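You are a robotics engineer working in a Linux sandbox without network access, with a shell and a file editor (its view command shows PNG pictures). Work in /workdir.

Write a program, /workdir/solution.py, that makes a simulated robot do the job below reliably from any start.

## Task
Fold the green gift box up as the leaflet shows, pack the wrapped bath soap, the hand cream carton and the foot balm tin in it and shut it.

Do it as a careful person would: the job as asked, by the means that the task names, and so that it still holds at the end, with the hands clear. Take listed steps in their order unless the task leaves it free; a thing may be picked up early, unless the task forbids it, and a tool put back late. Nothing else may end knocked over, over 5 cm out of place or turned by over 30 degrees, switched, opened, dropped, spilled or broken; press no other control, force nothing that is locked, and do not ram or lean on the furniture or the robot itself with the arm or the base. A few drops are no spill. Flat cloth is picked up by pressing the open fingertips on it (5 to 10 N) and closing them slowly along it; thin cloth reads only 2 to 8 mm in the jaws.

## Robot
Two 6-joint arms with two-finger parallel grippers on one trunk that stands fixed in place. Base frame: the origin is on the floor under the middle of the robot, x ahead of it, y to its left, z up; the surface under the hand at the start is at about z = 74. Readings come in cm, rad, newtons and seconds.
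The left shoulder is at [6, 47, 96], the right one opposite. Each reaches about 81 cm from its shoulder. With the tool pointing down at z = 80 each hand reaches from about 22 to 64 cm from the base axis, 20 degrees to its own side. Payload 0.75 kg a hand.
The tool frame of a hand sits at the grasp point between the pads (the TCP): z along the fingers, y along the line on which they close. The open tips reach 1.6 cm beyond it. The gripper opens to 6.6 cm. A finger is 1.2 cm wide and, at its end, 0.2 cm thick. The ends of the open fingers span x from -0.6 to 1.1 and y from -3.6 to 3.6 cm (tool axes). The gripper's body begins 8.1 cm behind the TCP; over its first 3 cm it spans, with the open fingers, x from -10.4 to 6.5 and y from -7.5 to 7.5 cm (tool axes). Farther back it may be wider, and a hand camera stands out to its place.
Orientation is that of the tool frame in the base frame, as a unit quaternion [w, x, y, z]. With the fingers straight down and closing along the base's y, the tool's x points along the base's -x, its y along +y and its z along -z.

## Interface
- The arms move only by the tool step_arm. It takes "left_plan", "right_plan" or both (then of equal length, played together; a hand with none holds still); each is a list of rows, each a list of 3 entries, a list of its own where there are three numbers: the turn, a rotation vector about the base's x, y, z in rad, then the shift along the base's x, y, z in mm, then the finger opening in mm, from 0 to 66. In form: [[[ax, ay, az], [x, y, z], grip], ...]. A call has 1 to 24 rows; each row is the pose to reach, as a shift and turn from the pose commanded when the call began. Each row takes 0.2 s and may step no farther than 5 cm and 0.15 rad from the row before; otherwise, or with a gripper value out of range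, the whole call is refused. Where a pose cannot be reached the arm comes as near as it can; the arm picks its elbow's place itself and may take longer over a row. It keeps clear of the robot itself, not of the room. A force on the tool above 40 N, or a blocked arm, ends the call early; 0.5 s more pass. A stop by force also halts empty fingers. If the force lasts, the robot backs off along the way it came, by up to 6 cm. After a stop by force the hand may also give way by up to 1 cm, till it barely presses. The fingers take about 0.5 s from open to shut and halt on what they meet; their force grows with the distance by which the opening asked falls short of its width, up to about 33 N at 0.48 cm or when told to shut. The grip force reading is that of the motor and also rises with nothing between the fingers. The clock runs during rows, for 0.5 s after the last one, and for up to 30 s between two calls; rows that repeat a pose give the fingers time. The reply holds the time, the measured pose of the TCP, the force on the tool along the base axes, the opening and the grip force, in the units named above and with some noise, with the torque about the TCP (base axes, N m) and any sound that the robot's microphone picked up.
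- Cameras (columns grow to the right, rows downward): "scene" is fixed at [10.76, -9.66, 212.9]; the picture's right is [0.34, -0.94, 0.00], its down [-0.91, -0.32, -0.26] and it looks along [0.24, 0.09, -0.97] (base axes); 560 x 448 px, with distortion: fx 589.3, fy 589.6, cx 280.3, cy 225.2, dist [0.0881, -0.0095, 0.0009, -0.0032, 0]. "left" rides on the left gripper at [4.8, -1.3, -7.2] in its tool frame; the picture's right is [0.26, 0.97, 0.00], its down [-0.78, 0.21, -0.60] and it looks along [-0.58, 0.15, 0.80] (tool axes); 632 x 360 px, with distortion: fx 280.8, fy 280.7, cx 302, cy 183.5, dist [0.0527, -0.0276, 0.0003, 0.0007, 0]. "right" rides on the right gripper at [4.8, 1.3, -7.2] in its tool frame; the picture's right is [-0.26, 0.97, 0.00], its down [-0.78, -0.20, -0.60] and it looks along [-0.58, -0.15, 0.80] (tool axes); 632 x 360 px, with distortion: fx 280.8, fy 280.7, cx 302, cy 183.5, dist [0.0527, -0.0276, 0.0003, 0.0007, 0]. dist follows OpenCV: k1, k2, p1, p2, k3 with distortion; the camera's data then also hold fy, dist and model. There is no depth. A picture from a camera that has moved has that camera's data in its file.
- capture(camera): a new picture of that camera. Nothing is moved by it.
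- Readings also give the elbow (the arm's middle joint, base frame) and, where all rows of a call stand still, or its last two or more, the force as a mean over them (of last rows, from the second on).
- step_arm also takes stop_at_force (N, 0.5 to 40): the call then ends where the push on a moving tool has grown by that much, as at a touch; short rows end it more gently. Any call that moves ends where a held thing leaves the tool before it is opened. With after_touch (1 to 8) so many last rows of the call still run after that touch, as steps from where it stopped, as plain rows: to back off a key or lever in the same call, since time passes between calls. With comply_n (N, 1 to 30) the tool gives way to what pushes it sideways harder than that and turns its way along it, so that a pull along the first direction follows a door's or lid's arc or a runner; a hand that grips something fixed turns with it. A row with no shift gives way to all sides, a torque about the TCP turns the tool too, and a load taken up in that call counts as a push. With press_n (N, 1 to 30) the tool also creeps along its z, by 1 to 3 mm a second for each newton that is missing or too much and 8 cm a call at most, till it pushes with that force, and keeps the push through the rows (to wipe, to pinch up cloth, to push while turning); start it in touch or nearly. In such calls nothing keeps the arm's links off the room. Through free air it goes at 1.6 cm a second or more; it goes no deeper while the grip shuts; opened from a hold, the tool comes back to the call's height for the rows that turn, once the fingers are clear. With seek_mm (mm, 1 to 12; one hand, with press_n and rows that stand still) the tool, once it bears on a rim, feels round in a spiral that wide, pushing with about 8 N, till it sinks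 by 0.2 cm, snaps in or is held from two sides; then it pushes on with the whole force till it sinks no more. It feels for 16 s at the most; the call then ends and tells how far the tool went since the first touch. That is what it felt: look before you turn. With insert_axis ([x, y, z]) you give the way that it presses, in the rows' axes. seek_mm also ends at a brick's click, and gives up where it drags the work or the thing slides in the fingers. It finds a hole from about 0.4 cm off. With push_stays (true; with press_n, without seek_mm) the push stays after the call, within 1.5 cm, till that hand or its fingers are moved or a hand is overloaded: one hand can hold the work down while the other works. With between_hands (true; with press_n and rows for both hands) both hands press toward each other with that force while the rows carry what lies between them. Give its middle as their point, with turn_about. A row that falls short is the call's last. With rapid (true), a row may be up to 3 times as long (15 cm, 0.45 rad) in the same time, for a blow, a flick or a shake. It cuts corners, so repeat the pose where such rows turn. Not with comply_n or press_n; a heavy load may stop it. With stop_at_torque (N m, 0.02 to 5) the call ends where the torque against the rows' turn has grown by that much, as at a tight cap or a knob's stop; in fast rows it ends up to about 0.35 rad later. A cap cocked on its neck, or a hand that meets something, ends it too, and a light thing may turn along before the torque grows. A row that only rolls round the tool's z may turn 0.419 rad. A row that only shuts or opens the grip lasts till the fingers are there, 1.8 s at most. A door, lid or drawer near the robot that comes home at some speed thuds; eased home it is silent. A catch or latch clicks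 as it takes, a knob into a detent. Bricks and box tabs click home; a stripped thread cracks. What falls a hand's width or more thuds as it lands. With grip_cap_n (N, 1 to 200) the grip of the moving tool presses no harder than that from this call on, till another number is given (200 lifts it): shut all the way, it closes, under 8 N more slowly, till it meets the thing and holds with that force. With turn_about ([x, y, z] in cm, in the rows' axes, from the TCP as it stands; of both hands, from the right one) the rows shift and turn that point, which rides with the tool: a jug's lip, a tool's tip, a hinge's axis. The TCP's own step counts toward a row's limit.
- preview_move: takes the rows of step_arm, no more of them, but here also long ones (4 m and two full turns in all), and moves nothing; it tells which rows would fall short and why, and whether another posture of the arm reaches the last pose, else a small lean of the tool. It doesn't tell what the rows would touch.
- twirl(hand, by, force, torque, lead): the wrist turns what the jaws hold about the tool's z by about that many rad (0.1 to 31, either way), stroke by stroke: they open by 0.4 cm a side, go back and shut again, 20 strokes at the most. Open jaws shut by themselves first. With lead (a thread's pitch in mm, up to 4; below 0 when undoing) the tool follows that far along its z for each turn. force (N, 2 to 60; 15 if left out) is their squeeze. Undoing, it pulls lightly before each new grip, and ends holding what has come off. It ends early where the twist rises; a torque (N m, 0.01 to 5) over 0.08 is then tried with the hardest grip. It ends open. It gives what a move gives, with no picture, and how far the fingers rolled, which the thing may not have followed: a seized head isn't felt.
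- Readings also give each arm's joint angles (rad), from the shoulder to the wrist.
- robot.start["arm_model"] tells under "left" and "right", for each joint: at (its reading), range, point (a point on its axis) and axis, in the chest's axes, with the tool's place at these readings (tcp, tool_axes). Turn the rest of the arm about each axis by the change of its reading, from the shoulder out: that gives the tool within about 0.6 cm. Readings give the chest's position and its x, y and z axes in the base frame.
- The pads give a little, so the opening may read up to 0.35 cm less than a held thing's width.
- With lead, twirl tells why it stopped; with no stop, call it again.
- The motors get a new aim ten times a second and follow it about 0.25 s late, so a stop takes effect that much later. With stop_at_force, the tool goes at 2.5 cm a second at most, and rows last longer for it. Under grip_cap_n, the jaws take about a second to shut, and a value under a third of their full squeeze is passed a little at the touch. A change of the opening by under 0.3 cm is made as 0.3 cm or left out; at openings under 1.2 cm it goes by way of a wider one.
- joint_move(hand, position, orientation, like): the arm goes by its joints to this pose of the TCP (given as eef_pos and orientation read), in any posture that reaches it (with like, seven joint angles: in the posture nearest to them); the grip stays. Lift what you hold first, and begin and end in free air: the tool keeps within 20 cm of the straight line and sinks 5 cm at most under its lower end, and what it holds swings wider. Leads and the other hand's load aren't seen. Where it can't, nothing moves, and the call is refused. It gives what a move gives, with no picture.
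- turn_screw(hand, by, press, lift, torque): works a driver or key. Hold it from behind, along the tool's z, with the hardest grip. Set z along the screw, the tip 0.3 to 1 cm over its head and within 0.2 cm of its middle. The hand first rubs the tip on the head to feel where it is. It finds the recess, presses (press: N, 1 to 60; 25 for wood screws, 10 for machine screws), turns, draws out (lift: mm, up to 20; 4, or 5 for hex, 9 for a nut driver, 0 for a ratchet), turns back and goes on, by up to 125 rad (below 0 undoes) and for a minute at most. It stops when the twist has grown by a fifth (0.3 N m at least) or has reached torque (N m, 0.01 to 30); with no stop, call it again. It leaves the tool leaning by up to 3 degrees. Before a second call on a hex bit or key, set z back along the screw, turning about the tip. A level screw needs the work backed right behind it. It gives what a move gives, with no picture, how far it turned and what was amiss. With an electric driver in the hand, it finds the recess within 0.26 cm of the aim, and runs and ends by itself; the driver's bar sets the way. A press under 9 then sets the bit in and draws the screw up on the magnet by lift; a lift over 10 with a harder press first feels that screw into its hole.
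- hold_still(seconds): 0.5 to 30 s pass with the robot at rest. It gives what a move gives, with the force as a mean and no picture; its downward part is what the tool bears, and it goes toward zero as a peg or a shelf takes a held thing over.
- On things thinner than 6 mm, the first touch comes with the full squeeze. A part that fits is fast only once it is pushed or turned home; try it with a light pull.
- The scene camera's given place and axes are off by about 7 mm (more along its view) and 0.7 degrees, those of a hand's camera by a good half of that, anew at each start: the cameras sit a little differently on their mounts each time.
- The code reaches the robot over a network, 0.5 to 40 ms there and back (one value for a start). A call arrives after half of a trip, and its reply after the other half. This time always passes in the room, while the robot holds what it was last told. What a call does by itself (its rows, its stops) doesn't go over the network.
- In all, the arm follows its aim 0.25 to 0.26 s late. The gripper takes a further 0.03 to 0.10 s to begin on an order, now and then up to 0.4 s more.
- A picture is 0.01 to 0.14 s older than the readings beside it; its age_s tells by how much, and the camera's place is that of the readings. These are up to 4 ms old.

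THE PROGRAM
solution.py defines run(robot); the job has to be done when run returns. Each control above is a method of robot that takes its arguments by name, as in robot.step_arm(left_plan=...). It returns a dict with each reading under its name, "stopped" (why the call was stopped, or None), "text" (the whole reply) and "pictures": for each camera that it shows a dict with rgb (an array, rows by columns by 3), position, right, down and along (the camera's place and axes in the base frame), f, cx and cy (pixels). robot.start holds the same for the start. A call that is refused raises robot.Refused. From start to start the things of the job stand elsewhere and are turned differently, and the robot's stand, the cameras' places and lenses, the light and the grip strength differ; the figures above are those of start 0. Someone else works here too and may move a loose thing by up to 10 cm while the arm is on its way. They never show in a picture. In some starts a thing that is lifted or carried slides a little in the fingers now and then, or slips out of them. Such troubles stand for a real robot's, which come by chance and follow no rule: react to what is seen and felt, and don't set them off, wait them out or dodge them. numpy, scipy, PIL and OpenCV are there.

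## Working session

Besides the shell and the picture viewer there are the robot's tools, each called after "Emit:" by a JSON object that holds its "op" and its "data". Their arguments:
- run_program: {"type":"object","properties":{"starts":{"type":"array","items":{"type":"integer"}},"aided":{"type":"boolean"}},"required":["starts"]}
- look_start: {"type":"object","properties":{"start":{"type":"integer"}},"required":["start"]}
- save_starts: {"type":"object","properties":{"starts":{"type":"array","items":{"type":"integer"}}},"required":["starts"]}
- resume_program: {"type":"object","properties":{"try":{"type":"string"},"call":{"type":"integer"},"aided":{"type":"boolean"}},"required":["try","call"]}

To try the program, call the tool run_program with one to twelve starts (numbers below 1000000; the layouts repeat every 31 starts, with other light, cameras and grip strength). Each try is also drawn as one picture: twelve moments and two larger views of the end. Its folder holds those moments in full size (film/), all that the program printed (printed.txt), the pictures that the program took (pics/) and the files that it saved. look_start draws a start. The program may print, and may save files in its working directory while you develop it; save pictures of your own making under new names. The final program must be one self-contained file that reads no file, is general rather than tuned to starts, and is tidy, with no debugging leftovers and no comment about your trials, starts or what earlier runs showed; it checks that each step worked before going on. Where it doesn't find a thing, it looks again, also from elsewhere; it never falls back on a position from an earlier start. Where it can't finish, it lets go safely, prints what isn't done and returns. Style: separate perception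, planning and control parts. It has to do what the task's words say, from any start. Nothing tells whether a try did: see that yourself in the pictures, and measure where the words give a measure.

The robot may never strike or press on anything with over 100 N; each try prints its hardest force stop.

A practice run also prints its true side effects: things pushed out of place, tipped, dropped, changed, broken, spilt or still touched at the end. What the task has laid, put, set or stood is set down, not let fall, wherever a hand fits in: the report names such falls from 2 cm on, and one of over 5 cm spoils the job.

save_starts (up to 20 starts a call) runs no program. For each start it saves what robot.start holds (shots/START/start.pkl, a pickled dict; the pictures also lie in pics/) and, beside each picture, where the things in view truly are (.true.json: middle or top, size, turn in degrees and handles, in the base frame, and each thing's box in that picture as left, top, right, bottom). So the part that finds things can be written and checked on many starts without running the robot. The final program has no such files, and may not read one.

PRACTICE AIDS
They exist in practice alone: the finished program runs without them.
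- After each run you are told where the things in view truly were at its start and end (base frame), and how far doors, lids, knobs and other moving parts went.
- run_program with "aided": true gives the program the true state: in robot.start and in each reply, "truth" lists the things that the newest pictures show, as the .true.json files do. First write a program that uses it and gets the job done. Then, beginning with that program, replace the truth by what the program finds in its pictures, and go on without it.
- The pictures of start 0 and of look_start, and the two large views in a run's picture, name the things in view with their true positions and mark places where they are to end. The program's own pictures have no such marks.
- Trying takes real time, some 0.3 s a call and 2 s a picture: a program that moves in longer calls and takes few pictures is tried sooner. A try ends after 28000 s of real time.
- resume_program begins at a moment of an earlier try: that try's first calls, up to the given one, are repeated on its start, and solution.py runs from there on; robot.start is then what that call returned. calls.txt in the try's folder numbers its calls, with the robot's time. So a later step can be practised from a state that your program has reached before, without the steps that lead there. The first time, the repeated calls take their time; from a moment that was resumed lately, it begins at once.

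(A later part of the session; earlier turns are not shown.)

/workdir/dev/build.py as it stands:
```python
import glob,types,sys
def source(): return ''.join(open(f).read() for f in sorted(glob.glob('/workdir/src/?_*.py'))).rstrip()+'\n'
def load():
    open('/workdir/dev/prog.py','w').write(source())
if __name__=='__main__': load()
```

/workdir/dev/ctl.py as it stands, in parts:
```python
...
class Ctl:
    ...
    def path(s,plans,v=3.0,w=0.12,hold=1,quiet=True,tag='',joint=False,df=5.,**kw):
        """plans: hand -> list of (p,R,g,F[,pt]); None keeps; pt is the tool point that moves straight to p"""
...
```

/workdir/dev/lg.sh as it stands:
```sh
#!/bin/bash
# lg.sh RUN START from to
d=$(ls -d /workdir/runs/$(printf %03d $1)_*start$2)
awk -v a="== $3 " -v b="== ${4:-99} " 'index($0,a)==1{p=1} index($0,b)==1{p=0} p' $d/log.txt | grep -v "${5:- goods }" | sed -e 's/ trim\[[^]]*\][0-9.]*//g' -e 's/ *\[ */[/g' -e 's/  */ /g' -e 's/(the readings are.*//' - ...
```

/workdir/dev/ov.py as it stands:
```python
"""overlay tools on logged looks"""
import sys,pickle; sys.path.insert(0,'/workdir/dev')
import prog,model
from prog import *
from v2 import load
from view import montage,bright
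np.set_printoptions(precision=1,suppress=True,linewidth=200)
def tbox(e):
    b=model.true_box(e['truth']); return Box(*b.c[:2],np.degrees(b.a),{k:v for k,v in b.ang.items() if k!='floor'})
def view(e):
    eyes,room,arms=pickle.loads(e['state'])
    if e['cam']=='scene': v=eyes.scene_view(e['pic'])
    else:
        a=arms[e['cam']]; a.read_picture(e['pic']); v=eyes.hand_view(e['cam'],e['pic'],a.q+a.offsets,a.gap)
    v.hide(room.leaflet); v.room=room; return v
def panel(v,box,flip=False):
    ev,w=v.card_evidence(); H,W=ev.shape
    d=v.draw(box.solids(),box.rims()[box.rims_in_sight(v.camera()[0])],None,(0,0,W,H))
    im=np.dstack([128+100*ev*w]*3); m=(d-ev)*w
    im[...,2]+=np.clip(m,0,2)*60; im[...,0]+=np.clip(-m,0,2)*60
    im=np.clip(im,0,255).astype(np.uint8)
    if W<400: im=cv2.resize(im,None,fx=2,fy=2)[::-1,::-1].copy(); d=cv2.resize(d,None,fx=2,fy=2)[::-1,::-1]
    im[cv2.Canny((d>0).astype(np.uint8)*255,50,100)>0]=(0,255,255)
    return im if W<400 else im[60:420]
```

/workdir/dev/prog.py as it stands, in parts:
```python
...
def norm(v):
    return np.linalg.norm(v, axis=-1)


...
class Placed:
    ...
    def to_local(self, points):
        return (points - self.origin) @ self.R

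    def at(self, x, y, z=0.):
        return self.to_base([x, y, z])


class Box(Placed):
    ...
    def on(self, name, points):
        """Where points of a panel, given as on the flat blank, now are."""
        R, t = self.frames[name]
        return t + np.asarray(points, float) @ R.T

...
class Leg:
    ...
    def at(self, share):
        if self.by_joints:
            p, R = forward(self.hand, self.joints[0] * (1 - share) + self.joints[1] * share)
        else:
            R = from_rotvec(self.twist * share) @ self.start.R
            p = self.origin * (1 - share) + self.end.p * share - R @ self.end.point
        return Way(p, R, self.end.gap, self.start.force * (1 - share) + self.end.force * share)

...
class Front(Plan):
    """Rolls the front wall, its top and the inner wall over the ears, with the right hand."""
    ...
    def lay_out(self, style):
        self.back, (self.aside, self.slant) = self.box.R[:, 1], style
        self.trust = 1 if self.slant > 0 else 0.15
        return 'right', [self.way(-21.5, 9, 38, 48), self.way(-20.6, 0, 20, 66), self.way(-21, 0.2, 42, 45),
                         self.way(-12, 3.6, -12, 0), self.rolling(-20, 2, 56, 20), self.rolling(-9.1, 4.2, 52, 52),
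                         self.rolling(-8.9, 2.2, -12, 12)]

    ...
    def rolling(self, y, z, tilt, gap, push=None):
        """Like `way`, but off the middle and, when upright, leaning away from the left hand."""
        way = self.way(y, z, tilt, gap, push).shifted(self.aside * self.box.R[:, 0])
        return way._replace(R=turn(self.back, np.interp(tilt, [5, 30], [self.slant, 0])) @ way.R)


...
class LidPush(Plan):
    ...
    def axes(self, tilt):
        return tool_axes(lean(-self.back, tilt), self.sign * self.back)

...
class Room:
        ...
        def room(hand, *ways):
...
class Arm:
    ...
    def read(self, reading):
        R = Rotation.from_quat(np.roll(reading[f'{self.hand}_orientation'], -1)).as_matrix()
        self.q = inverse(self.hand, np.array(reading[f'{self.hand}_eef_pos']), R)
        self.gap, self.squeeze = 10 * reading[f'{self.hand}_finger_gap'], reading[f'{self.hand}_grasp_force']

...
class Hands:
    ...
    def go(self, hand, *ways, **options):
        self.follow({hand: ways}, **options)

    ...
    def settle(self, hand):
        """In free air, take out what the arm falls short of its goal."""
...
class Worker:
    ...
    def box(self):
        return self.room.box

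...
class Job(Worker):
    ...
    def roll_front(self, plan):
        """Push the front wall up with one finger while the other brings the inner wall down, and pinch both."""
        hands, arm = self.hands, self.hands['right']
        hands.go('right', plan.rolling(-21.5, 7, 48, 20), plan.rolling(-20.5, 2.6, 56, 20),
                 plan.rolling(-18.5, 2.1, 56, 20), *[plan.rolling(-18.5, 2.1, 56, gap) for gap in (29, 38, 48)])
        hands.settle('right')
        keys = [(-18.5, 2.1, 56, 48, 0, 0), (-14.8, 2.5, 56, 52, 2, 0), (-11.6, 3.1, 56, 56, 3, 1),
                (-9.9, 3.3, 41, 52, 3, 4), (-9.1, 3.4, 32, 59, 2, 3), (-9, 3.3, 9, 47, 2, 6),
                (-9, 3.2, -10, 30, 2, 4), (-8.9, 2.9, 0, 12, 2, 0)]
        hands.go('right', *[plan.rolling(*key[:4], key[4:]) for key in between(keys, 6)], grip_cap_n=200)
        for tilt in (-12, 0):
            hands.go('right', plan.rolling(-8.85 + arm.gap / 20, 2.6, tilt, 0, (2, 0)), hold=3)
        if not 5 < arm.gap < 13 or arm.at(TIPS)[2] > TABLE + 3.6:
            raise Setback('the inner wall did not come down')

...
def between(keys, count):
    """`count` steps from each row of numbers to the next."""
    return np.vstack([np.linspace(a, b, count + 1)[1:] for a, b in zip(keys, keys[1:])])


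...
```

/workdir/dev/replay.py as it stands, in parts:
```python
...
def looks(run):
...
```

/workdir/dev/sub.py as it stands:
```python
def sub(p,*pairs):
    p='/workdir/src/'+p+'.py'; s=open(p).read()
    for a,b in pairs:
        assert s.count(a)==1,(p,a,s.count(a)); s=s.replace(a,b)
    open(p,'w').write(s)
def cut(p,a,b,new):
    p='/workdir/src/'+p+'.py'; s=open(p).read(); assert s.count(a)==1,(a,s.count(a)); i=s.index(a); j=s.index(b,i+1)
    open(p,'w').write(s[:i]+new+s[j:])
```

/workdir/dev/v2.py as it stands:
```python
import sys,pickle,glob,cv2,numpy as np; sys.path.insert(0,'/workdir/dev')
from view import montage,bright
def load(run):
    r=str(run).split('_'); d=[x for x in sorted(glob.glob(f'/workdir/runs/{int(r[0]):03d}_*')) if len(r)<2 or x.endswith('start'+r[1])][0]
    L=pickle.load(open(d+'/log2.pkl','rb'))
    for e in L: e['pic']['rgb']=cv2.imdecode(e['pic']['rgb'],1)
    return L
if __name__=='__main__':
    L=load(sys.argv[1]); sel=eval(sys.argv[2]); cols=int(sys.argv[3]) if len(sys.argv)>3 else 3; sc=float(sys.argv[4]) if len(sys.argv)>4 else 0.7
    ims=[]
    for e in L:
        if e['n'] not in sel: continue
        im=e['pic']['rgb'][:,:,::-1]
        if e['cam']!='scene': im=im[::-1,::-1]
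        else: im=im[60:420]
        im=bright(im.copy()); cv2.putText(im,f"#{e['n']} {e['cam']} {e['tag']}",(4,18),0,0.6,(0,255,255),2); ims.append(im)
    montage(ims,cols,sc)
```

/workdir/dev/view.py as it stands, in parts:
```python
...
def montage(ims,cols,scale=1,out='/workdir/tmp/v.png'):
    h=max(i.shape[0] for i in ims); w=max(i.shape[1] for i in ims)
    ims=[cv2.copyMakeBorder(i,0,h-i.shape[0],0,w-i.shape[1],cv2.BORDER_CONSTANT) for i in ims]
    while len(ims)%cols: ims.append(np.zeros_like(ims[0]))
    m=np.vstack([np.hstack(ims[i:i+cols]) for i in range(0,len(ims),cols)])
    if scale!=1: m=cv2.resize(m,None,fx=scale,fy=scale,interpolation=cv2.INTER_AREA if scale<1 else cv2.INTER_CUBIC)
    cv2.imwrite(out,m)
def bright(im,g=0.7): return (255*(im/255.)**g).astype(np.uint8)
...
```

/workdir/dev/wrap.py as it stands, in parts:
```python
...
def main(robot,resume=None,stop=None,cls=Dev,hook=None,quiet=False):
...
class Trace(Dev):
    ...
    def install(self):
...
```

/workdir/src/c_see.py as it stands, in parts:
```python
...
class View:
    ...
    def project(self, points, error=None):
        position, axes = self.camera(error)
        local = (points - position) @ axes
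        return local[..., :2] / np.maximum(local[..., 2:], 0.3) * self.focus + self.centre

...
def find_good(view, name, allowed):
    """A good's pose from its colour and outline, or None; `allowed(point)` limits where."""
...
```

Emit:
{"op": "resume_program", "data": {"try": "099_start312", "call": 313, "aided": true}}

```text
start 312: the program ran to its end; ended at 544 s after 31 calls; force stops 0; side effects: gb box inner is still touched; gb box back is still touched; picture: runs/101_start312/film.png
truly, at the start (base frame, cm): green gift box middle [47.3, 13.9, 74.1], turned -14.0 degrees; wrapped bath soap middle [66.0, -12.6, 75.1], turned -178.0 degrees; green gift box inside top [47.4, 14.0, 74.3], turned -14.0 degrees; hand cream carton middle [42.0, -30.0, 75.1], turned -179.0 degrees; foot balm tin middle [48.8, -15.0, 75.1], turned -153.0 degrees; green gift box left front ear middle [32.6, 6.0, 74.1], turned to -0.0 degrees (shut 90.0, open 0.0); green gift box left side middle [35.4, 16.9, 74.1], turned to 0.0 degrees (shut 90.0, open 0.0); green gift box front wall middle [44.5, 2.9, 74.1], turned to -0.0 degrees (shut 90.0, open 0.0); green gift box wall top middle [43.8, 0.0, 74.1], turned to -0.0 degrees (shut 90.0, open 0.0); green gift box inner wall middle [43.1, -2.9, 74.1], turned to -0.0 degrees (shut 90.0, open 0.0); green gift box left back ear middle [38.2, 27.8, 74.1], turned to 0.0 degrees (shut 90.0, open 0.0); green gift box back wall middle [50.1, 24.8, 74.1], turned to -0.0 degrees (shut 90.0, open 0.0); green gift box right front ear middle [56.5, -0.1, 74.1], turned to -0.0 degrees (shut 90.0, open 0.0); green gift box right side middle [59.3, 10.8, 74.1], turned to 0.0 degrees (shut 90.0, open 0.0); green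 gift box left lid wing middle [41.9, 38.4, 74.1], turned to 0.0 degrees (shut 90.0, open 0.0); green gift box right back ear middle [62.0, 21.7, 74.1], turned to 0.0 degrees (shut 90.0, open 0.0)
truly, at the end (base frame, cm): green gift box middle [38.7, 0.9, 74.1], turned -10.0 degrees; wrapped bath soap middle [66.0, -12.6, 75.1], turned -178.0 degrees; green gift box inside top [38.7, 1.1, 74.3], turned -10.0 degrees; hand cream carton middle [54.0, -37.6, 75.1], turned -179.0 degrees; foot balm tin middle [42.0, -41.8, 75.1], turned 153.0 degrees; green gift box back wall middle [40.6, 12.1, 74.1], turned to -0.0 degrees (shut 90.0, open 0.0); green gift box wall top middle [37.3, -7.1, 79.6], turned to 53.5 degrees (shut 90.0, open 0.0); green gift box inner wall middle [37.8, -4.3, 79.7], turned to 36.9 degrees (shut 90.0, open 0.0); green gift box right front ear middle [44.6, -7.5, 77.1], turned to 108.8 degrees (shut 90.0, open 0.0); green gift box front wall middle [37.3, -7.5, 76.8], turned to 92.0 degrees (shut 90.0, open 0.0); green gift box right back ear middle [47.0, 7.9, 77.1], turned to 90.3 degrees (shut 90.0, open 0.0); green gift box left back ear middle [33.2, 10.4, 77.1], turned to 88.8 degrees (shut 90.0, open 0.0); green gift box lid middle [42.4, 22.8, 74.2], turned to 0.2 degrees (shut 90.0, open 0.0); green gift box right side middle [48.5, -0.7, 76.8], turned to 83.5 degrees (shut 90.0, open 0.0); green gift box right lid wing middle [53.6, 21.2, 74.2], turned to 0.1 degrees (shut 90.0, open 0.0); green gift box left lid wing middle [31.4, 25.0, 74.2], turned to 0.2 degrees (shut 90.0, open 0.0)
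truly, parts that move: green gift box left front ear turns from 90 (shut) to 0 (open) degrees: -0 at the start, -0 to 89.2 on the way, 89.2 at the end; green gift box left side turns from 90 (shut) to 0 (open) degrees: 0 at the start, 0 to 80.3 on the way, 80.3 at the end; green gift box front wall turns from 90 (shut) to 0 (open) degrees: -0 at the start, -0 to 94 on the way, 92 at the end; green gift box wall top turns from 90 (shut) to 0 (open) degrees: -0 at the start, -0 to 53.5 on the way, 53.5 at the end; green gift box inner wall turns from 90 (shut) to 0 (open) degrees: -0 at the start, -0 to 54.4 on the way, 36.9 at the end; green gift box left back ear turns from 90 (shut) to 0 (open) degrees: 0 at the start, 0 to 88.8 on the way, 88.8 at the end; green gift box back wall turns from 90 (shut) to 0 (open) degrees: -0 at the start, -0 to 3.3 on the way, -0 at the end; green gift box right front ear turns from 90 (shut) to 0 (open) degrees: -0 at the start, -0 to 122.3 on the way, 108.8 at the end
      #315 L7 r +[  3.54 -15.78   5.99] -[  3.6  -18.45   2.06] g48/48/0 F[ 1 -1 -4] T[38.7   0.9  -9.71] fw=29 wt=20 iw=16 lfe=89 rfe=88
      #318 L14 r +[  3.33 -13.93   6.33] -[  3.3  -16.74   2.15] g50/50/0 F[-3 -3  2] T[38.7   0.9  -9.63] fw=38 wt=23 iw=18 lfe=89 rfe=88
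      #320 L14 r +[  3.29 -12.05   6.58] -[  3.26 -14.86   2.39] g50/52/0 F[-3 -4  2] T[38.7   0.9  -9.54] fw=52 wt=23 iw=18 lfe=89 rfe=88
      #322 L14 r +[  3.33 -10.19   7.22] -[  3.28 -13.16   2.78] g53/54/0 F[-3 -4  2] T[38.7   0.9  -9.64] fw=68 wt=23 iw=19 lfe=89 rfe=88
      #324 L14 r +[ 3.32 -8.55  7.69] -[  3.28 -11.67   3.02] g56/56/0 F[-3 -4  2] T[38.7   0.9  -9.67] fw=79 wt=27 iw=19 lfe=89 rfe=88
      #326 L14 r +[ 3.31 -7.38  7.16] -[  3.26 -10.89   3.14] g53/54/0 F[ 1 -2 -1] T[38.7   0.9  -9.73] fw=90 wt=27 iw=19 lfe=89 rfe=92
      #328 L14 r +[ 3.35 -6.33  6.55] -[  3.26 -10.33   3.04] g53/52/0 F[-3 -6  6] T[38.7   0.9  -9.68] fw=93 wt=42 iw=27 lfe=89 rfe=118
      #330 L14 r +[ 3.29 -5.31  6.47] -[ 3.21 -9.81  3.11] g56/56/0 F[-3 -6  5] T[38.7   0.9  -9.72] fw=94 wt=46 iw=30 lfe=89 rfe=122
      #332 L14 r +[ 3.29 -4.27  6.36] -[ 3.23 -9.27  3.19] g59/59/0 F[-4 -6  6] T[38.7   0.9  -9.65] fw=94 wt=49 iw=31 lfe=89 rfe=122
      #334 L14 r +[ 3.33 -3.78  6.17] -[ 3.17 -8.67  4.18] g53/53/0 F[ -8 -11  18] T[38.7   0.9  -9.67] fw=94 wt=46 iw=39 lfe=89 rfe=122
      #336 L14 r +[ 3.3  -3.63  5.98] -[ 3.14 -8.35  5.02] g48/47/0 F[ -7 -11  24] T[38.7   0.9  -9.62] fw=94 wt=45 iw=44 lfe=89 rfe=122
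      #338 L14 r +[ 3.27 -3.73  5.83] -[ 3.27 -8.    5.58] g43/38/13 F[ -6 -10  24] T[38.7   0.9  -9.63] fw=93 wt=38 iw=54 lfe=89 rfe=121
      #340 L14 r +[ 3.27 -4.22  5.8 ] -[ 3.41 -7.43  6.08] g32/30/5 F[-4 -6 25] T[38.7   0.9  -9.65] fw=93 wt=43 iw=51 lfe=89 rfe=121
      #342 L14 r +[ 3.28 -5.16  6.04] -[ 3.33 -7.24  6.06] g21/21/0 F[ 6  3 20] T[38.7   0.9  -9.63] fw=91 wt=51 iw=40 lfe=89 rfe=101
      #344 L14 r +[ 3.33 -5.97  6.15] -[ 3.34 -7.17  6.06] g12/12/0 F[ 4  1 18] T[38.7   0.9  -9.62] fw=92 wt=54 iw=37 lfe=89 rfe=109
#344 [16s] fw=92 iw=37 lbe=89 lfe=89 ls=80 rbe=90 rfe=109 rs=84 wt=54
```

```bash
cd /workdir && cat > tmp/t.py <<'E'
import sys; sys.path.insert(0,'/workdir/dev')
from ov import *
L=load('101'); ims=[]
for e in L:
    if e['n'] not in (324,326,328,332,338,344): continue
    v=view(e); u=v.project(v.room.box.at(0,-7,4)).astype(int); im=e['pic']['rgb'][u[1]-60:u[1]+60,u[0]-60:u[0]+60,::-1]
    ims.append(bright(cv2.resize(im,None,fx=3.4,fy=3.4,interpolation=cv2.INTER_CUBIC)))
    T=tbox(e); print(e['n'],{k:(round(t['now']),t['n']) for k,t in e['truth'].items() if 'side' in k and 'now' in t or 'front ear' in k},T.to_local(T.on('right front ear',(14.75,-12.4,0))),T.to_local(T.on('inner wall',(0,-14.63,0))))
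montage(ims,3,1.0)
E
python3 tmp/t.py
```

```text
324 {'left front ear': (89, 323), 'left side': (80, 0), 'right front ear': (88, 324), 'right side': (82, 324)} [ 6.3 -8.5  5.8] [-0.  -9.5  6. ]
326 {'left front ear': (89, 323), 'left side': (80, 0), 'right front ear': (92, 326), 'right side': (82, 326)} [ 6.3 -8.2  5.8] [-0.  -8.3  6. ]
328 {'left front ear': (89, 323), 'left side': (80, 0), 'right front ear': (118, 328), 'right side': (82, 328)} [ 6.8 -6.4  5.7] [-0.  -7.9  5.9]
332 {'left front ear': (89, 323), 'left side': (80, 0), 'right front ear': (122, 332), 'right side': (81, 332)} [ 7.  -6.1  5.7] [-0.  -7.8  5.8]
338 {'left front ear': (89, 323), 'left side': (80, 0), 'right front ear': (121, 338), 'right side': (83, 338)} [ 6.8 -6.2  5.6] [-0.  -7.9  5.9]
344 {'left front ear': (89, 323), 'left side': (80, 0), 'right front ear': (109, 344), 'right side': (84, 344)} [ 6.4 -7.   5.6] [ 0.  -7.9  5.8]
```

View /workdir/tmp/v.png

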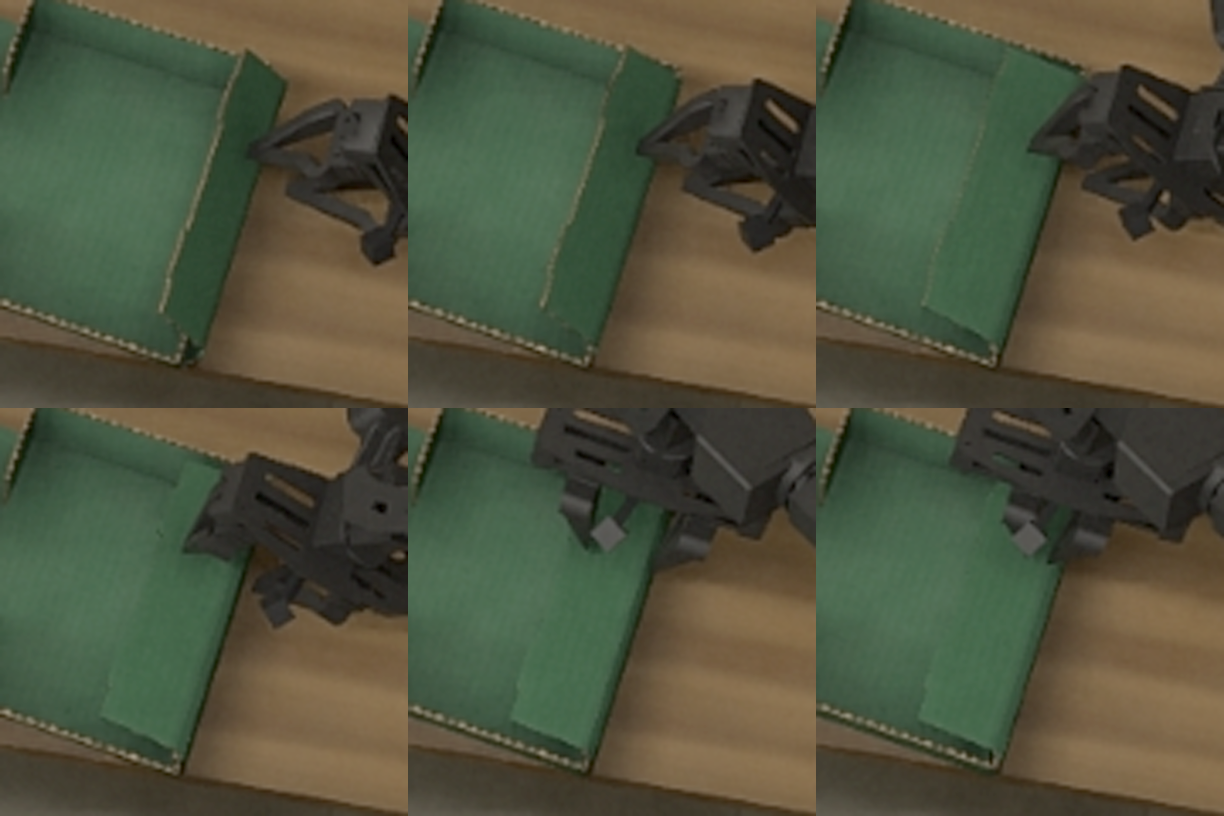

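```bash
cd /workdir && cat > solution.py <<'E'
import sys; sys.path.insert(0,'/workdir/dev')
from wrap import *
class T(Trace):
    who=('roll',); show=('front wall','wall top','inner wall','right side','right front ear'); cam='scene'
def roll(job,plan):
        hands, arm = job.hands, job.hands['right']
        hands.go('right', plan.rolling(-21.5, 7, 48, 20), plan.rolling(-20.5, 2.6, 56, 20),
                 plan.rolling(-18.5, 2.1, 56, 20), *[plan.rolling(-18.5, 2.1, 56, gap) for gap in (29, 38, 50)])
        hands.settle('right')
        keys = [(-18.5, 2.1, 56, 50, 0, 0), (-15.3, 3.2, 57, 59, 1, 0), (-11.2, 3.7, 57, 60, 1, 0), (-9.6, 3.6, 55, 58, 1, 1),
                (-9.1, 3.4, 43, 53, 0, 3), (-9, 3.3, 30, 46, 0, 4), (-9, 3.3, 10, 41, 0, 6),
                (-9, 3.2, -10, 30, 2, 4), (-8.9, 2.9, 0, 12, 2, 0)]
        K=between(keys, 6)
        for i in range(0,len(K),6): hands.go('right', *[plan.rolling(*key[:4], key[4:]) for key in K[i:i+6]], grip_cap_n=200,hold=0)
        for tilt in (-12, 0):
            hands.go('right', plan.rolling(-8.85 + arm.gap / 20, 2.6, tilt, 0, (2, 0)), hold=3)
def hook(job):
    job.install(); roll(job,Front(job.box,(3.3,12)))
def run(robot): main(robot,resume=(99,313,312),cls=T,hook=hook)
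E
grep -H "approach r.*fw=" runs/099_start3{10,11,13,18,20}/log.txt | sed -e 's/ trim\[[^]]*\][0-9.]*//g' -e 's/  */ /g' | cut -c6-150
```

```text
099_start310/log.txt: #317 approach r [ 39.4 -0.2 -10.8] e[-0.4 -0.1 -0.6] fw=1/0 wt=-2/0 iw=8/0 w0.001
099_start310/log.txt: #346 approach r [ 39.5 0.2 -10.5] e[-0.4 -0.1 -0.7] fw=6/0 wt=10/9 iw=1/8 w0.000
099_start310/log.txt: #364 approach r [ 39.3 0.2 -11.1] e[-0.4 -0.1 -0.6] fw=33/27 wt=-2/32 iw=39/12 w0.000
099_start311/log.txt: #326 approach r [37.9 0.2 -8.9] e[-0.8 -0. 0. ] fw=6/0 wt=-3/1 iw=-5/-0 w0.006
099_start311/log.txt: #348 approach r [37.7 0. -9.7] e[-0.6 0. 0.4] fw=10/29 wt=63/34 iw=-5/7 w0.055
099_start311/log.txt: #373 approach r [38. 0.7 -9. ] e[-0.7 -0.1 0.1] fw=57/51 wt=7/34 iw=72/49 w0.007
099_start313/log.txt: #330 approach r [38.3 0.2 -0.3] e[ 0. -0.3 -0.2] fw=-1/0 wt=2/0 iw=-0/0 w0.001
099_start313/log.txt: #353 approach r [38.2 0.2 -0.5] e[-0.1 -0.4 -0.5] fw=42/32 wt=-0/28 iw=21/7 w0.000
099_start318/log.txt: #392 approach r [37.8 -1.6 9.3] e[ 0.3 -0.3 -0.6] fw=1/0 wt=-3/0 iw=0/0 w0.001
099_start318/log.txt: #411 approach r [37.7 -1.6 8.9] e[ 0.3 -0.3 -0.4] fw=25/28 wt=42/30 iw=-3/8 w0.006
099_start320/log.txt: #288 approach r [39.9 0.2 -8.9] e[-0.3 0.6 0.5] fw=0/0 wt=-2/0 iw=4/0 w0.001
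099_start320/log.txt: #309 approach r [39.9 0.4 -9.3] e[-0.2 0.7 0.6] fw=26/28 wt=40/36 iw=1/4 w0.000
```

Emit:
{"op": "resume_program", "data": {"try": "099_start312", "call": 313, "aided": true}}

```text
start 312: the program ran to its end; ended at 545 s after 25 calls; force stops 0; side effects: gb box front is still touched; gb box inner is still touched; gb box back is still touched; picture: runs/102_start312/film.png
truly, at the start (base frame, cm): green gift box middle [47.3, 13.9, 74.1], turned -14.0 degrees; wrapped bath soap middle [66.0, -12.6, 75.1], turned -178.0 degrees; green gift box inside top [47.4, 14.0, 74.3], turned -14.0 degrees; hand cream carton middle [42.0, -30.0, 75.1], turned -179.0 degrees; foot balm tin middle [48.8, -15.0, 75.1], turned -153.0 degrees; green gift box left front ear middle [32.6, 6.0, 74.1], turned to -0.0 degrees (shut 90.0, open 0.0); green gift box left side middle [35.4, 16.9, 74.1], turned to 0.0 degrees (shut 90.0, open 0.0); green gift box front wall middle [44.5, 2.9, 74.1], turned to -0.0 degrees (shut 90.0, open 0.0); green gift box wall top middle [43.8, 0.0, 74.1], turned to -0.0 degrees (shut 90.0, open 0.0); green gift box inner wall middle [43.1, -2.9, 74.1], turned to -0.0 degrees (shut 90.0, open 0.0); green gift box left back ear middle [38.2, 27.8, 74.1], turned to 0.0 degrees (shut 90.0, open 0.0); green gift box back wall middle [50.1, 24.8, 74.1], turned to -0.0 degrees (shut 90.0, open 0.0); green gift box right front ear middle [56.5, -0.1, 74.1], turned to -0.0 degrees (shut 90.0, open 0.0); green gift box right side middle [59.3, 10.8, 74.1], turned to 0.0 degrees (shut 90.0, open 0.0); green gift box left lid wing middle [41.9, 38.4, 74.1], turned to 0.0 degrees (shut 90.0, open 0.0);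 green gift box right back ear middle [62.0, 21.7, 74.1], turned to 0.0 degrees (shut 90.0, open 0.0)
truly, at the end (base frame, cm): green gift box middle [38.8, 1.0, 74.1], turned -9.0 degrees; wrapped bath soap middle [66.0, -12.6, 75.1], turned -178.0 degrees; green gift box inside top [38.8, 1.1, 74.3], turned -9.0 degrees; hand cream carton middle [54.0, -37.6, 75.1], turned -179.0 degrees; foot balm tin middle [42.0, -41.8, 75.1], turned 153.0 degrees; green gift box back wall middle [40.6, 12.1, 74.1], turned to -0.0 degrees (shut 90.0, open 0.0); green gift box right front ear middle [44.1, -8.4, 76.9], turned to 90.0 degrees (shut 90.0, open 0.0); green gift box wall top middle [37.4, -7.2, 79.7], turned to 54.6 degrees (shut 90.0, open 0.0); green gift box inner wall middle [37.5, -6.9, 77.2], turned to 122.9 degrees (shut 90.0, open 0.0); green gift box front wall middle [37.3, -7.5, 76.8], turned to 90.6 degrees (shut 90.0, open 0.0); green gift box right back ear middle [46.9, 8.0, 76.9], turned to 90.3 degrees (shut 90.0, open 0.0); green gift box left back ear middle [33.4, 10.4, 76.9], turned to 88.8 degrees (shut 90.0, open 0.0); green gift box lid middle [42.4, 22.8, 74.2], turned to 0.2 degrees (shut 90.0, open 0.0); green gift box right side middle [48.4, -0.6, 76.8], turned to 87.5 degrees (shut 90.0, open 0.0); green gift box right lid wing middle [53.6, 21.3, 74.2], turned to 0.1 degrees (shut 90.0, open 0.0); green gift box left lid wing middle [31.4, 25.0, 74.2], turned to 0.2 degrees (shut 90.0, open 0.0)
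truly, parts that move: green gift box left front ear turns from 90 (shut) to 0 (open) degrees: -0 at the start, -0 to 89.2 on the way, 89.2 at the end; green gift box left side turns from 90 (shut) to 0 (open) degrees: 0 at the start, 0 to 80.3 on the way, 80.3 at the end; green gift box front wall turns from 90 (shut) to 0 (open) degrees: -0 at the start, -0 to 90.8 on the way, 90.6 at the end; green gift box wall top turns from 90 (shut) to 0 (open) degrees: -0 at the start, -0 to 54.6 on the way, 54.6 at the end; green gift box inner wall turns from 90 (shut) to 0 (open) degrees: -0 at the start, -0 to 122.9 on the way, 122.9 at the end; green gift box left back ear turns from 90 (shut) to 0 (open) degrees: 0 at the start, 0 to 88.8 on the way, 88.8 at the end; green gift box back wall turns from 90 (shut) to 0 (open) degrees: -0 at the start, -0 to 3.3 on the way, -0 at the end; green gift box right front ear turns from 90 (shut) to 0 (open) degrees: -0 at the start, -0 to 93.1 on the way, 90 at the end
      #315 L7 r +[  3.53 -15.65   6.12] -[  3.59 -18.45   2.02] g50/50/0 F[ 1  0 -4] T[38.7   0.9  -9.71] fw=29 wt=20 iw=16 rs=82 rfe=88
      #320 L14 r +[  3.33 -12.31   8.14] -[  3.36 -15.54   3.18] g59/59/0 F[ 0 -2 -3] T[38.7   0.9  -9.61] fw=48 wt=23 iw=17 rs=82 rfe=88
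      #322 L14 r +[ 3.46 -8.3   8.55] -[  3.48 -11.56   3.58] g59/60/0 F[-3 -4  3] T[38.7   0.9  -9.67] fw=72 wt=31 iw=23 rs=82 rfe=88
      #324 L14 r +[ 3.48 -6.69  8.29] -[  3.46 -10.09   3.4 ] g60/58/1 F[-2 -4  3] T[38.7   0.9  -9.68] fw=83 wt=31 iw=23 rs=82 rfe=88
      #326 L14 r +[ 3.45 -5.38  7.25] -[ 3.39 -9.29  3.53] g54/53/1 F[-1 -2  4] T[38.7  0.9 -9.7] fw=89 wt=40 iw=30 rs=82 rfe=92
      #328 L14 r +[ 3.26 -5.26  5.76] -[ 3.18 -9.3   3.36] g47/46/3 F[-1 -3  8] T[38.7  0.9 -9.7] fw=89 wt=41 iw=58 rs=82 rfe=92
      #330 L14 r +[ 3.06 -4.82  4.47] -[ 2.94 -8.92  3.64] g42/41/1 F[-1 -2 12] T[38.7   0.9  -9.74] fw=91 wt=34 iw=86 rs=83 rfe=93
      #332 L14 r +[ 2.93 -5.34  3.42] -[ 3.08 -8.49  3.85] g32/30/16 F[-5 -8 11] T[38.7   0.9  -9.67] fw=91 wt=33 iw=106 rs=84 rfe=92
      #334 L14 r +[ 3.06 -6.75  3.91] -[ 3.09 -8.47  3.85] g17/12/32 F[7 3 6] T[38.7   0.9  -9.69] fw=89 wt=39 iw=114 rs=86 rfe=90
      #336 L16 r +[ 3.11 -7.21  3.61] -[ 3.18 -8.45  3.83] g13/0/21 F[ -9 -13  15] T[38.8   1.   -9.46] fw=90 wt=49 iw=122 rs=87 rfe=90
      #338 L16 r +[ 3.14 -7.48  3.65] -[ 3.14 -8.3   3.63] g8/0/33 F[ 3 -1  4] T[38.8  1.  -9.5] fw=91 wt=55 iw=123 rs=88 rfe=90
#338 [16s] fw=91 iw=123 lbe=89 lfe=89 ls=80 rbe=90 rfe=90 rs=88 wt=55
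```

```bash
cd /workdir && python3 - <<'E'
import sys; sys.path.insert(0,'dev')
from sub import *
cut('g_job','        keys = [(-18.5, 2.1, 56, 48, 0, 0)',"        hands.go('right', *[plan.rolling(*key[:4]",'''        keys = [(-18.5, 2.1, 56, 50, 0, 0), (-15.3, 3.2, 57, 59, 1, 0), (-11.2, 3.7, 57, 60, 1, 0),
                (-9.6, 3.6, 55, 58, 1, 1), (-9.1, 3.4, 43, 53, 0, 3), (-9, 3.3, 30, 46, 0, 4),
                (-9, 3.3, 10, 41, 0, 6), (-9, 3.2, -10, 30, 2, 4), (-8.9, 2.9, 0, 12, 2, 0)]
''')
sub('g_job',("for gap in (29, 38, 48)","for gap in (30, 40, 50)"),("TABLE + 3.6:","TABLE + 4.3:"))
sub('d_plan',("self.rolling(-9.1, 4.2, 52, 52)","self.rolling(-9.6, 3.6, 55, 58)"))
E
python3 dev/build.py; for s in 310 311 312 313 318 320 335; do echo "-- $s"; awk '/^==/{st=$2} /^ +!/{ if ($0 !~ /click/) print st, $0}' runs/099_start$s/log.txt | sed -e 's/  */ /g' | cut -c1-130; done; tail -3 runs/099_start313/printed.txt | cut -c1-200
```

```text
-- 310
2 !52 ['stopped in row 11 (left hand): the force on the tool passed its limit at 40 N (the readings are from after the']
3 !137 ['stopped in row 4 (left hand): the force on the tool passed its limit at 40 N (the readings are from after the ']
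8 !328 ['stopped in row 2 (right hand): the force on the tool passed its limit at 40 N (the readings are from after the']
-- 311
2 !52 ['stopped in row 9 (left hand): the force on the tool passed its limit at 40 N (the readings are from after the ']
8 !353 ['stopped in row 3 (right hand): the force on the tool passed its limit at 41 N (the readings are from after the']
-- 312
15 !683 ['right hand out of reach, approached as far as the arm can: row 3 (row 3: joint 2 at its end (1 is at the shoul']
-- 313
3 !109 ['stopped in row 9 (left hand): the force on the tool passed its limit at 40 N (the readings are from after the ']
9 !422 ['stopped in row 10 (left hand): the force on the tool passed its limit at 45 N (the readings are from after the']
-- 318
-- 320
11 !457 ['stopped in row 21 (left hand): the force on the tool passed its limit at 40 N (the readings are from after the']
-- 335
3 Trying again: a move was stopped: stopped in row 9 (left hand): the force on the tool passed its limit at 40 N
9 Trying again: a move was stopped: stopped in row 10 (left hand): the force on the tool passed its limit at 45 
#680 [601s] bw=88 fw=90 iw=95 lbe=90 lfe=90 llw=89 ls=90 l=95 lf=85 rbe=90 rfe=90 rlw=90 rs=90 wt=84
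```

```bash
cd /workdir && cat > tmp/t.py <<'E'
import sys,time; sys.path.insert(0,'/workdir/dev')
from replay import *
np.set_printoptions(precision=2)
N={'soap':'wrapped bath soap','carton':'hand cream carton','tin':'foot balm tin'}; ims=[]
for run in ('99_311','99_310','99_320','99_313','99_318','99_312'):
  for g in looks(run):
    e=g[-1]
    if e['tag']!='put': continue
    for name,tn in N.items():
        t=e['truth'].get(tn)
        if not t or t['centre'][2]<78: continue
        v=view(e); T=tbox(e); R=v.axes@pickle.loads(e['state'])[0].mounts[e['cam']][1].T; tip=v.pivot+R@TIPS
        lift=tip[2]-TABLE-0.6-0.3*np.hypot(*R[:2,2])
        v.position=v.position-lift*UP; v.pivot=v.pivot-lift*UP
        f=find_good(v,name,lambda p:norm((p-tip)*FLAT)<5)
        print(run,e['n'],name,'lift',round(lift,1),round(t['centre'][2]-75.1,1),'tilt',t['tilt'],'slant',round(np.degrees(np.arccos(-R[2,2]))),'seen-tip',f and f.to_local(tip)[:2],'err',f and f.R[:2,:2].T@(e['box'].to_local(f.origin)-T.to_local(np.array(t['centre'])))[:2]@np.eye(2))
        if run in('99_310','99_318'): ims.append(e['pic']['rgb'][::-1,::-1,::-1].copy())
montage(ims[:6],3,0.55)
E
python3 tmp/t.py
```

```text
/workdir/tmp/t.py:16: RuntimeWarning: invalid value encountered in arccos
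  print(run,e['n'],name,'lift',round(lift,1),round(t['centre'][2]-75.1,1),'tilt',t['tilt'],'slant',round(np.degrees(np.arccos(-R[2,2]))),'seen-tip',f and f.to_local(tip)[:2],'err',f and f.R[:2,:2].T@(e['box'].to_local(f.origin)-T.to_local(np.array(t['centre'])))[:2]@np.eye(2))
Traceback (most recent call last):
  File "/workdir/tmp/t.py", line 16, in <module>
    print(run,e['n'],name,'lift',round(lift,1),round(t['centre'][2]-75.1,1),'tilt',t['tilt'],'slant',round(np.degrees(np.arccos(-R[2,2]))),'seen-tip',f and f.to_local(tip)[:2],'err',f and f.R[:2,:2].T@(e['box'].to_local(f.origin)-T.to_local(np.array(t['centre'])))[:2]@np.eye(2))
                                                                                                     ~~~~~^^^^^^^^^^^^^^^^^^^^^^^^^^^^^^^^
ValueError: cannot convert float NaN to integer
```

View /workdir/tmp/v.png

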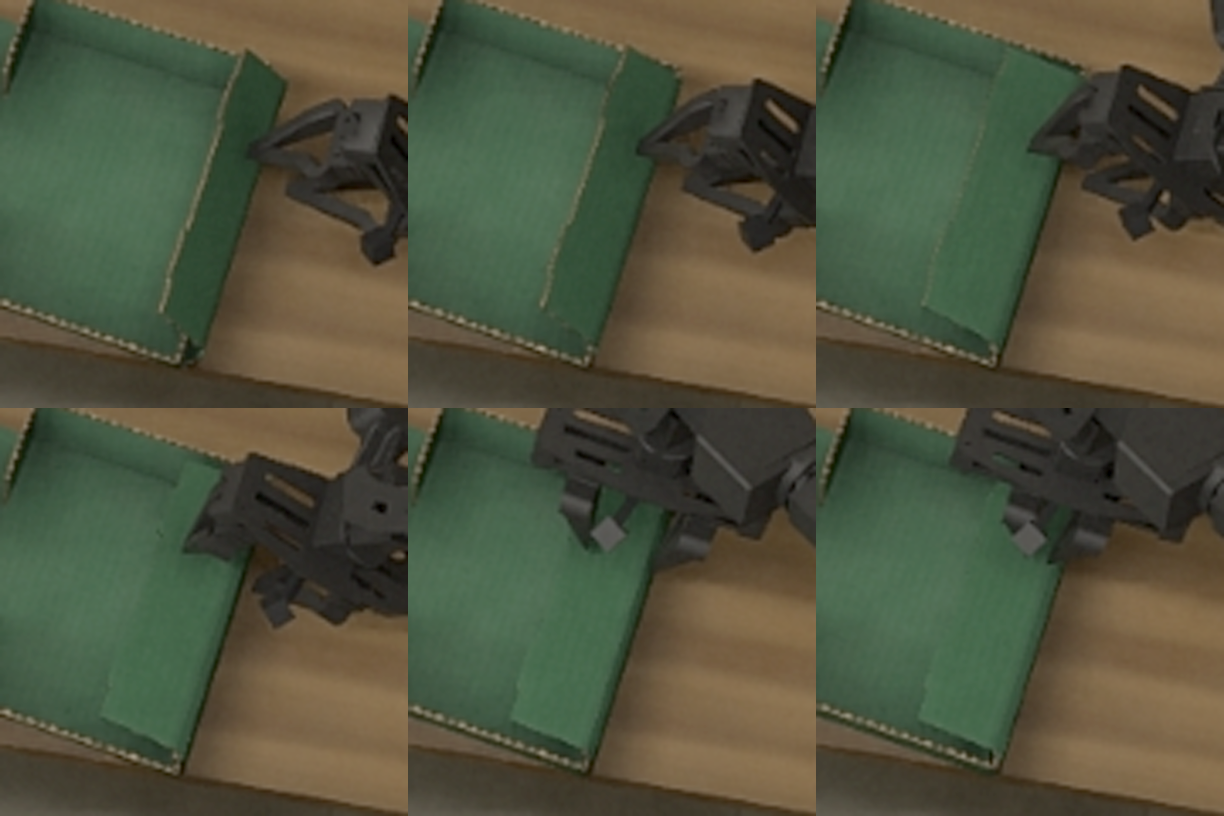

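```bash
cd /workdir && python3 - <<'E'
s=open('tmp/t.py').read()
s=s.replace("np.arccos(-R[2,2])","np.arccos(min(1,-R[2,2]))").replace("f and f.R[:2,:2].T@(e['box'].to_local(f.origin)-T.to_local(np.array(t['centre'])))[:2]@np.eye(2)","f and (e['box'].to_local(f.origin)-T.to_local(np.array(t['centre'])))[:2]")
open('tmp/t.py','w').write(s)
E
python3 tmp/t.py
```

```text
99_311 596 carton lift 8.3 8.6 tilt 1 slant 0 seen-tip [ 0.34 -0.05] err [-0.28 -0.27]
99_311 617 carton lift 8.6 9.0 tilt 1 slant 0 seen-tip [ 0.29 -0.01] err [-0.16 -0.13]
99_311 641 carton lift 8.5 8.9 tilt 0 slant 0 seen-tip [-0.04 -0.02] err [-0.26 -0.08]
99_310 580 carton lift 8.2 8.0 tilt 1 slant 1 seen-tip [ 0.12 -0.08] err [-0.2  -0.36]
99_310 602 tin lift 8.4 8.2 tilt 1 slant 23 seen-tip [0.15 0.07] err [-0.21  0.02]
99_310 624 soap lift 8.1 8.1 tilt 1 slant 23 seen-tip [0.42 0.34] err [0.22 1.23]
99_310 647 soap lift 7.9 8.4 tilt 1 slant 1 seen-tip [-0.73  0.51] err [ 0.38 -0.29]
99_310 680 soap lift 8.1 9.1 tilt 18 slant 1 seen-tip None err None
99_320 516 carton lift 8.4 8.5 tilt 1 slant 1 seen-tip [ 0.38 -0.05] err [-0.53 -1.03]
99_320 536 tin lift 8.2 8.4 tilt 1 slant 11 seen-tip [-0.09 -0.04] err [-0.62 -0.22]
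99_320 557 soap lift 8.4 8.3 tilt 1 slant 13 seen-tip [-0.95 -0.13] err [-0.41  0.3 ]
99_313 590 carton lift 8.3 8.6 tilt 1 slant 1 seen-tip [ 0.58 -0.03] err [0.08 0.13]
99_313 613 tin lift 8.4 8.2 tilt 1 slant 13 seen-tip [0.07 0.08] err [ 0.16 -0.08]
99_313 635 soap lift 8.3 7.4 tilt 1 slant 11 seen-tip [ 0.11 -0.1 ] err [0.03 0.71]
99_318 665 carton lift 8.6 8.6 tilt 1 slant 0 seen-tip [-0.13 -0.09] err [-0.07  0.28]
99_318 685 tin lift 8.3 8.4 tilt 1 slant 33 seen-tip [0.36 0.05] err [-0.16  0.46]
99_318 705 soap lift 8.3 8.4 tilt 1 slant 23 seen-tip [-0.86 -0.04] err [0.05 1.59]
99_312 644 carton lift 8.3 8.2 tilt 1 slant 1 seen-tip [-0.03 -0.04] err [ 0.05 -0.12]
99_312 666 tin lift 8.3 8.1 tilt 1 slant 23 seen-tip [0.37 0.1 ] err [0.07 0.35]
```

```bash
cd /workdir && dev/lg.sh 99 310 13 17 xxxx; dev/lg.sh 99 320 15 17 xxxx; python3 dev/v2.py 099_310 "[633,636,656,659]" 4 0.5
```

```text
== 13 #566 pack the carton[548s] bw=23 fw=90 iw=94 lbe=88 lfe=90 llw=90 ls=89 lf=73 rbe=88 rfe=90 rlw=90 rs=89 wt=85
 #570 goods carton[33.5 -38.1 0.5]e[-0.2 -0.1 -0.5] z75.1 t0
 #580 put r[36.9 2.2 -9.4] e[-0.3 0.3 -0.8] w0.003
 #590 goods carton[33.2 3.3 81.2]e[-0.6 0.4 0.2] z75.4 t0
== 14 #590 pack the tin[560s] bw=23 fw=90 iw=94 lbe=88 lfe=90 llw=90 ls=89 lf=73 rbe=88 rfe=90 rlw=90 rs=89 wt=85
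 #592 goods tin[47.7 -37.8 41. ]e[0.2 0.4 0. ] z75.1 t0
 #602 put r[37. 2.3 -9.2] e[-0.2 0.4 -0.5] w0.003
 #612 goods tin[39.8 5.9 25.6]e[-0.6 0.3 -0. ] z75.4 t0
== 15 #612 pack the soap[571s] bw=23 fw=90 iw=94 lbe=88 lfe=90 llw=90 ls=89 lf=73 rbe=88 rfe=90 rlw=90 rs=89 wt=85
 #614 goods soap[63.4 -22.5 92. ]e[-0.6 1.5 -0. ] z75.1 t0
 #624 put r[37. 2.3 -9.1] e[-0.2 0.4 -0.4] w0.069
 #634 goods soap[38.5 -2.3 80.5]e[-0.5 0.5 -0.5] z75.4 t0
 #636 goods soap[38.6 -2. 81. ]e[-0.4 0.8 -0. ] z75.4 t0
 #647 put r[36.9 1.8 -10.1] e[-0.2 0.4 -0.6] w0.006
 #657 goods soap[19.6 -31.8 58.5]e[-19.7 -31.4 -22.5] z76.6 t20
 #659 goods soap:-
 #668 goods soap[38.9 -0.8 79.3]e[-0.4 -0.4 -1.7] z76.6 t20
 #670 goods soap[38.9 0.2 80. ]e[-0.4 0.6 -1. ] z76.6 t20
 #680 put r[36.9 1.8 -10.1] e[-0.2 0.4 -0.6] w0.011
 #690 goods soap[38.4 -1.9 78.9]e[-0.5 0.6 -0.1] z75.4 t0
== 16 #690 see that the goods are in the box[607s] bw=22 fw=90 iw=94 lbe=88 lfe=90 llw=90 ls=89 lf=73 rbe=88 rfe=90 rlw=90 rs=89 wt=85
 #692 repack[36.9 1.6 -10. ] e[-0.2 0.2 -0.5] w0.012
 #693 goods carton[33.2 1.9 80.4]e[-0.5 -0.5 0.4] z75.4 t0 tin[39.8 4.6 106.4]e[-0.5 -0.5 0. ] z75.4 t0 soap[38.3 -2.9 78.6]e[-0.6 -0.4 -0.4] z75.4 t0
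== 15 #545 pack the soap[493s] bw=23 fw=90 iw=94 lbe=88 lfe=90 llw=91 ls=89 lf=72 rbe=89 rfe=90 rlw=91 rs=89 wt=85
 #547 goods soap[24.6 -22.5 165.1]e[0.4 0.5 1.1] z75.1 t0
 #557 put r[35.7 -0.3 -8.3] e[0. 1.2 0. ] w0.005
 #567 goods soap[37.8 -3. 82.7]e[-0.3 0.6 0.7] z76.5 t18
== 16 #567 see that the goods are in the box[503s] bw=23 fw=90 iw=94 lbe=88 lfe=90 llw=91 ls=89 lf=72 rbe=89 rfe=90 rlw=91 rs=89 wt=85
 #569 repack[35.7 -0.3 -8.3] e[0. 1.2 0.1] w0.000
 #570 goods carton[32.3 0.2 82.1]e[-0. 0.8 1.1] z75.4 t0 tin[38.7 2.9 169. ]e[-0.1 0.5 0. ] z75.4 t0 soap[38.4 -2.9 78. ]e[0.3 0.7 -4. ] z76.5 t18
```

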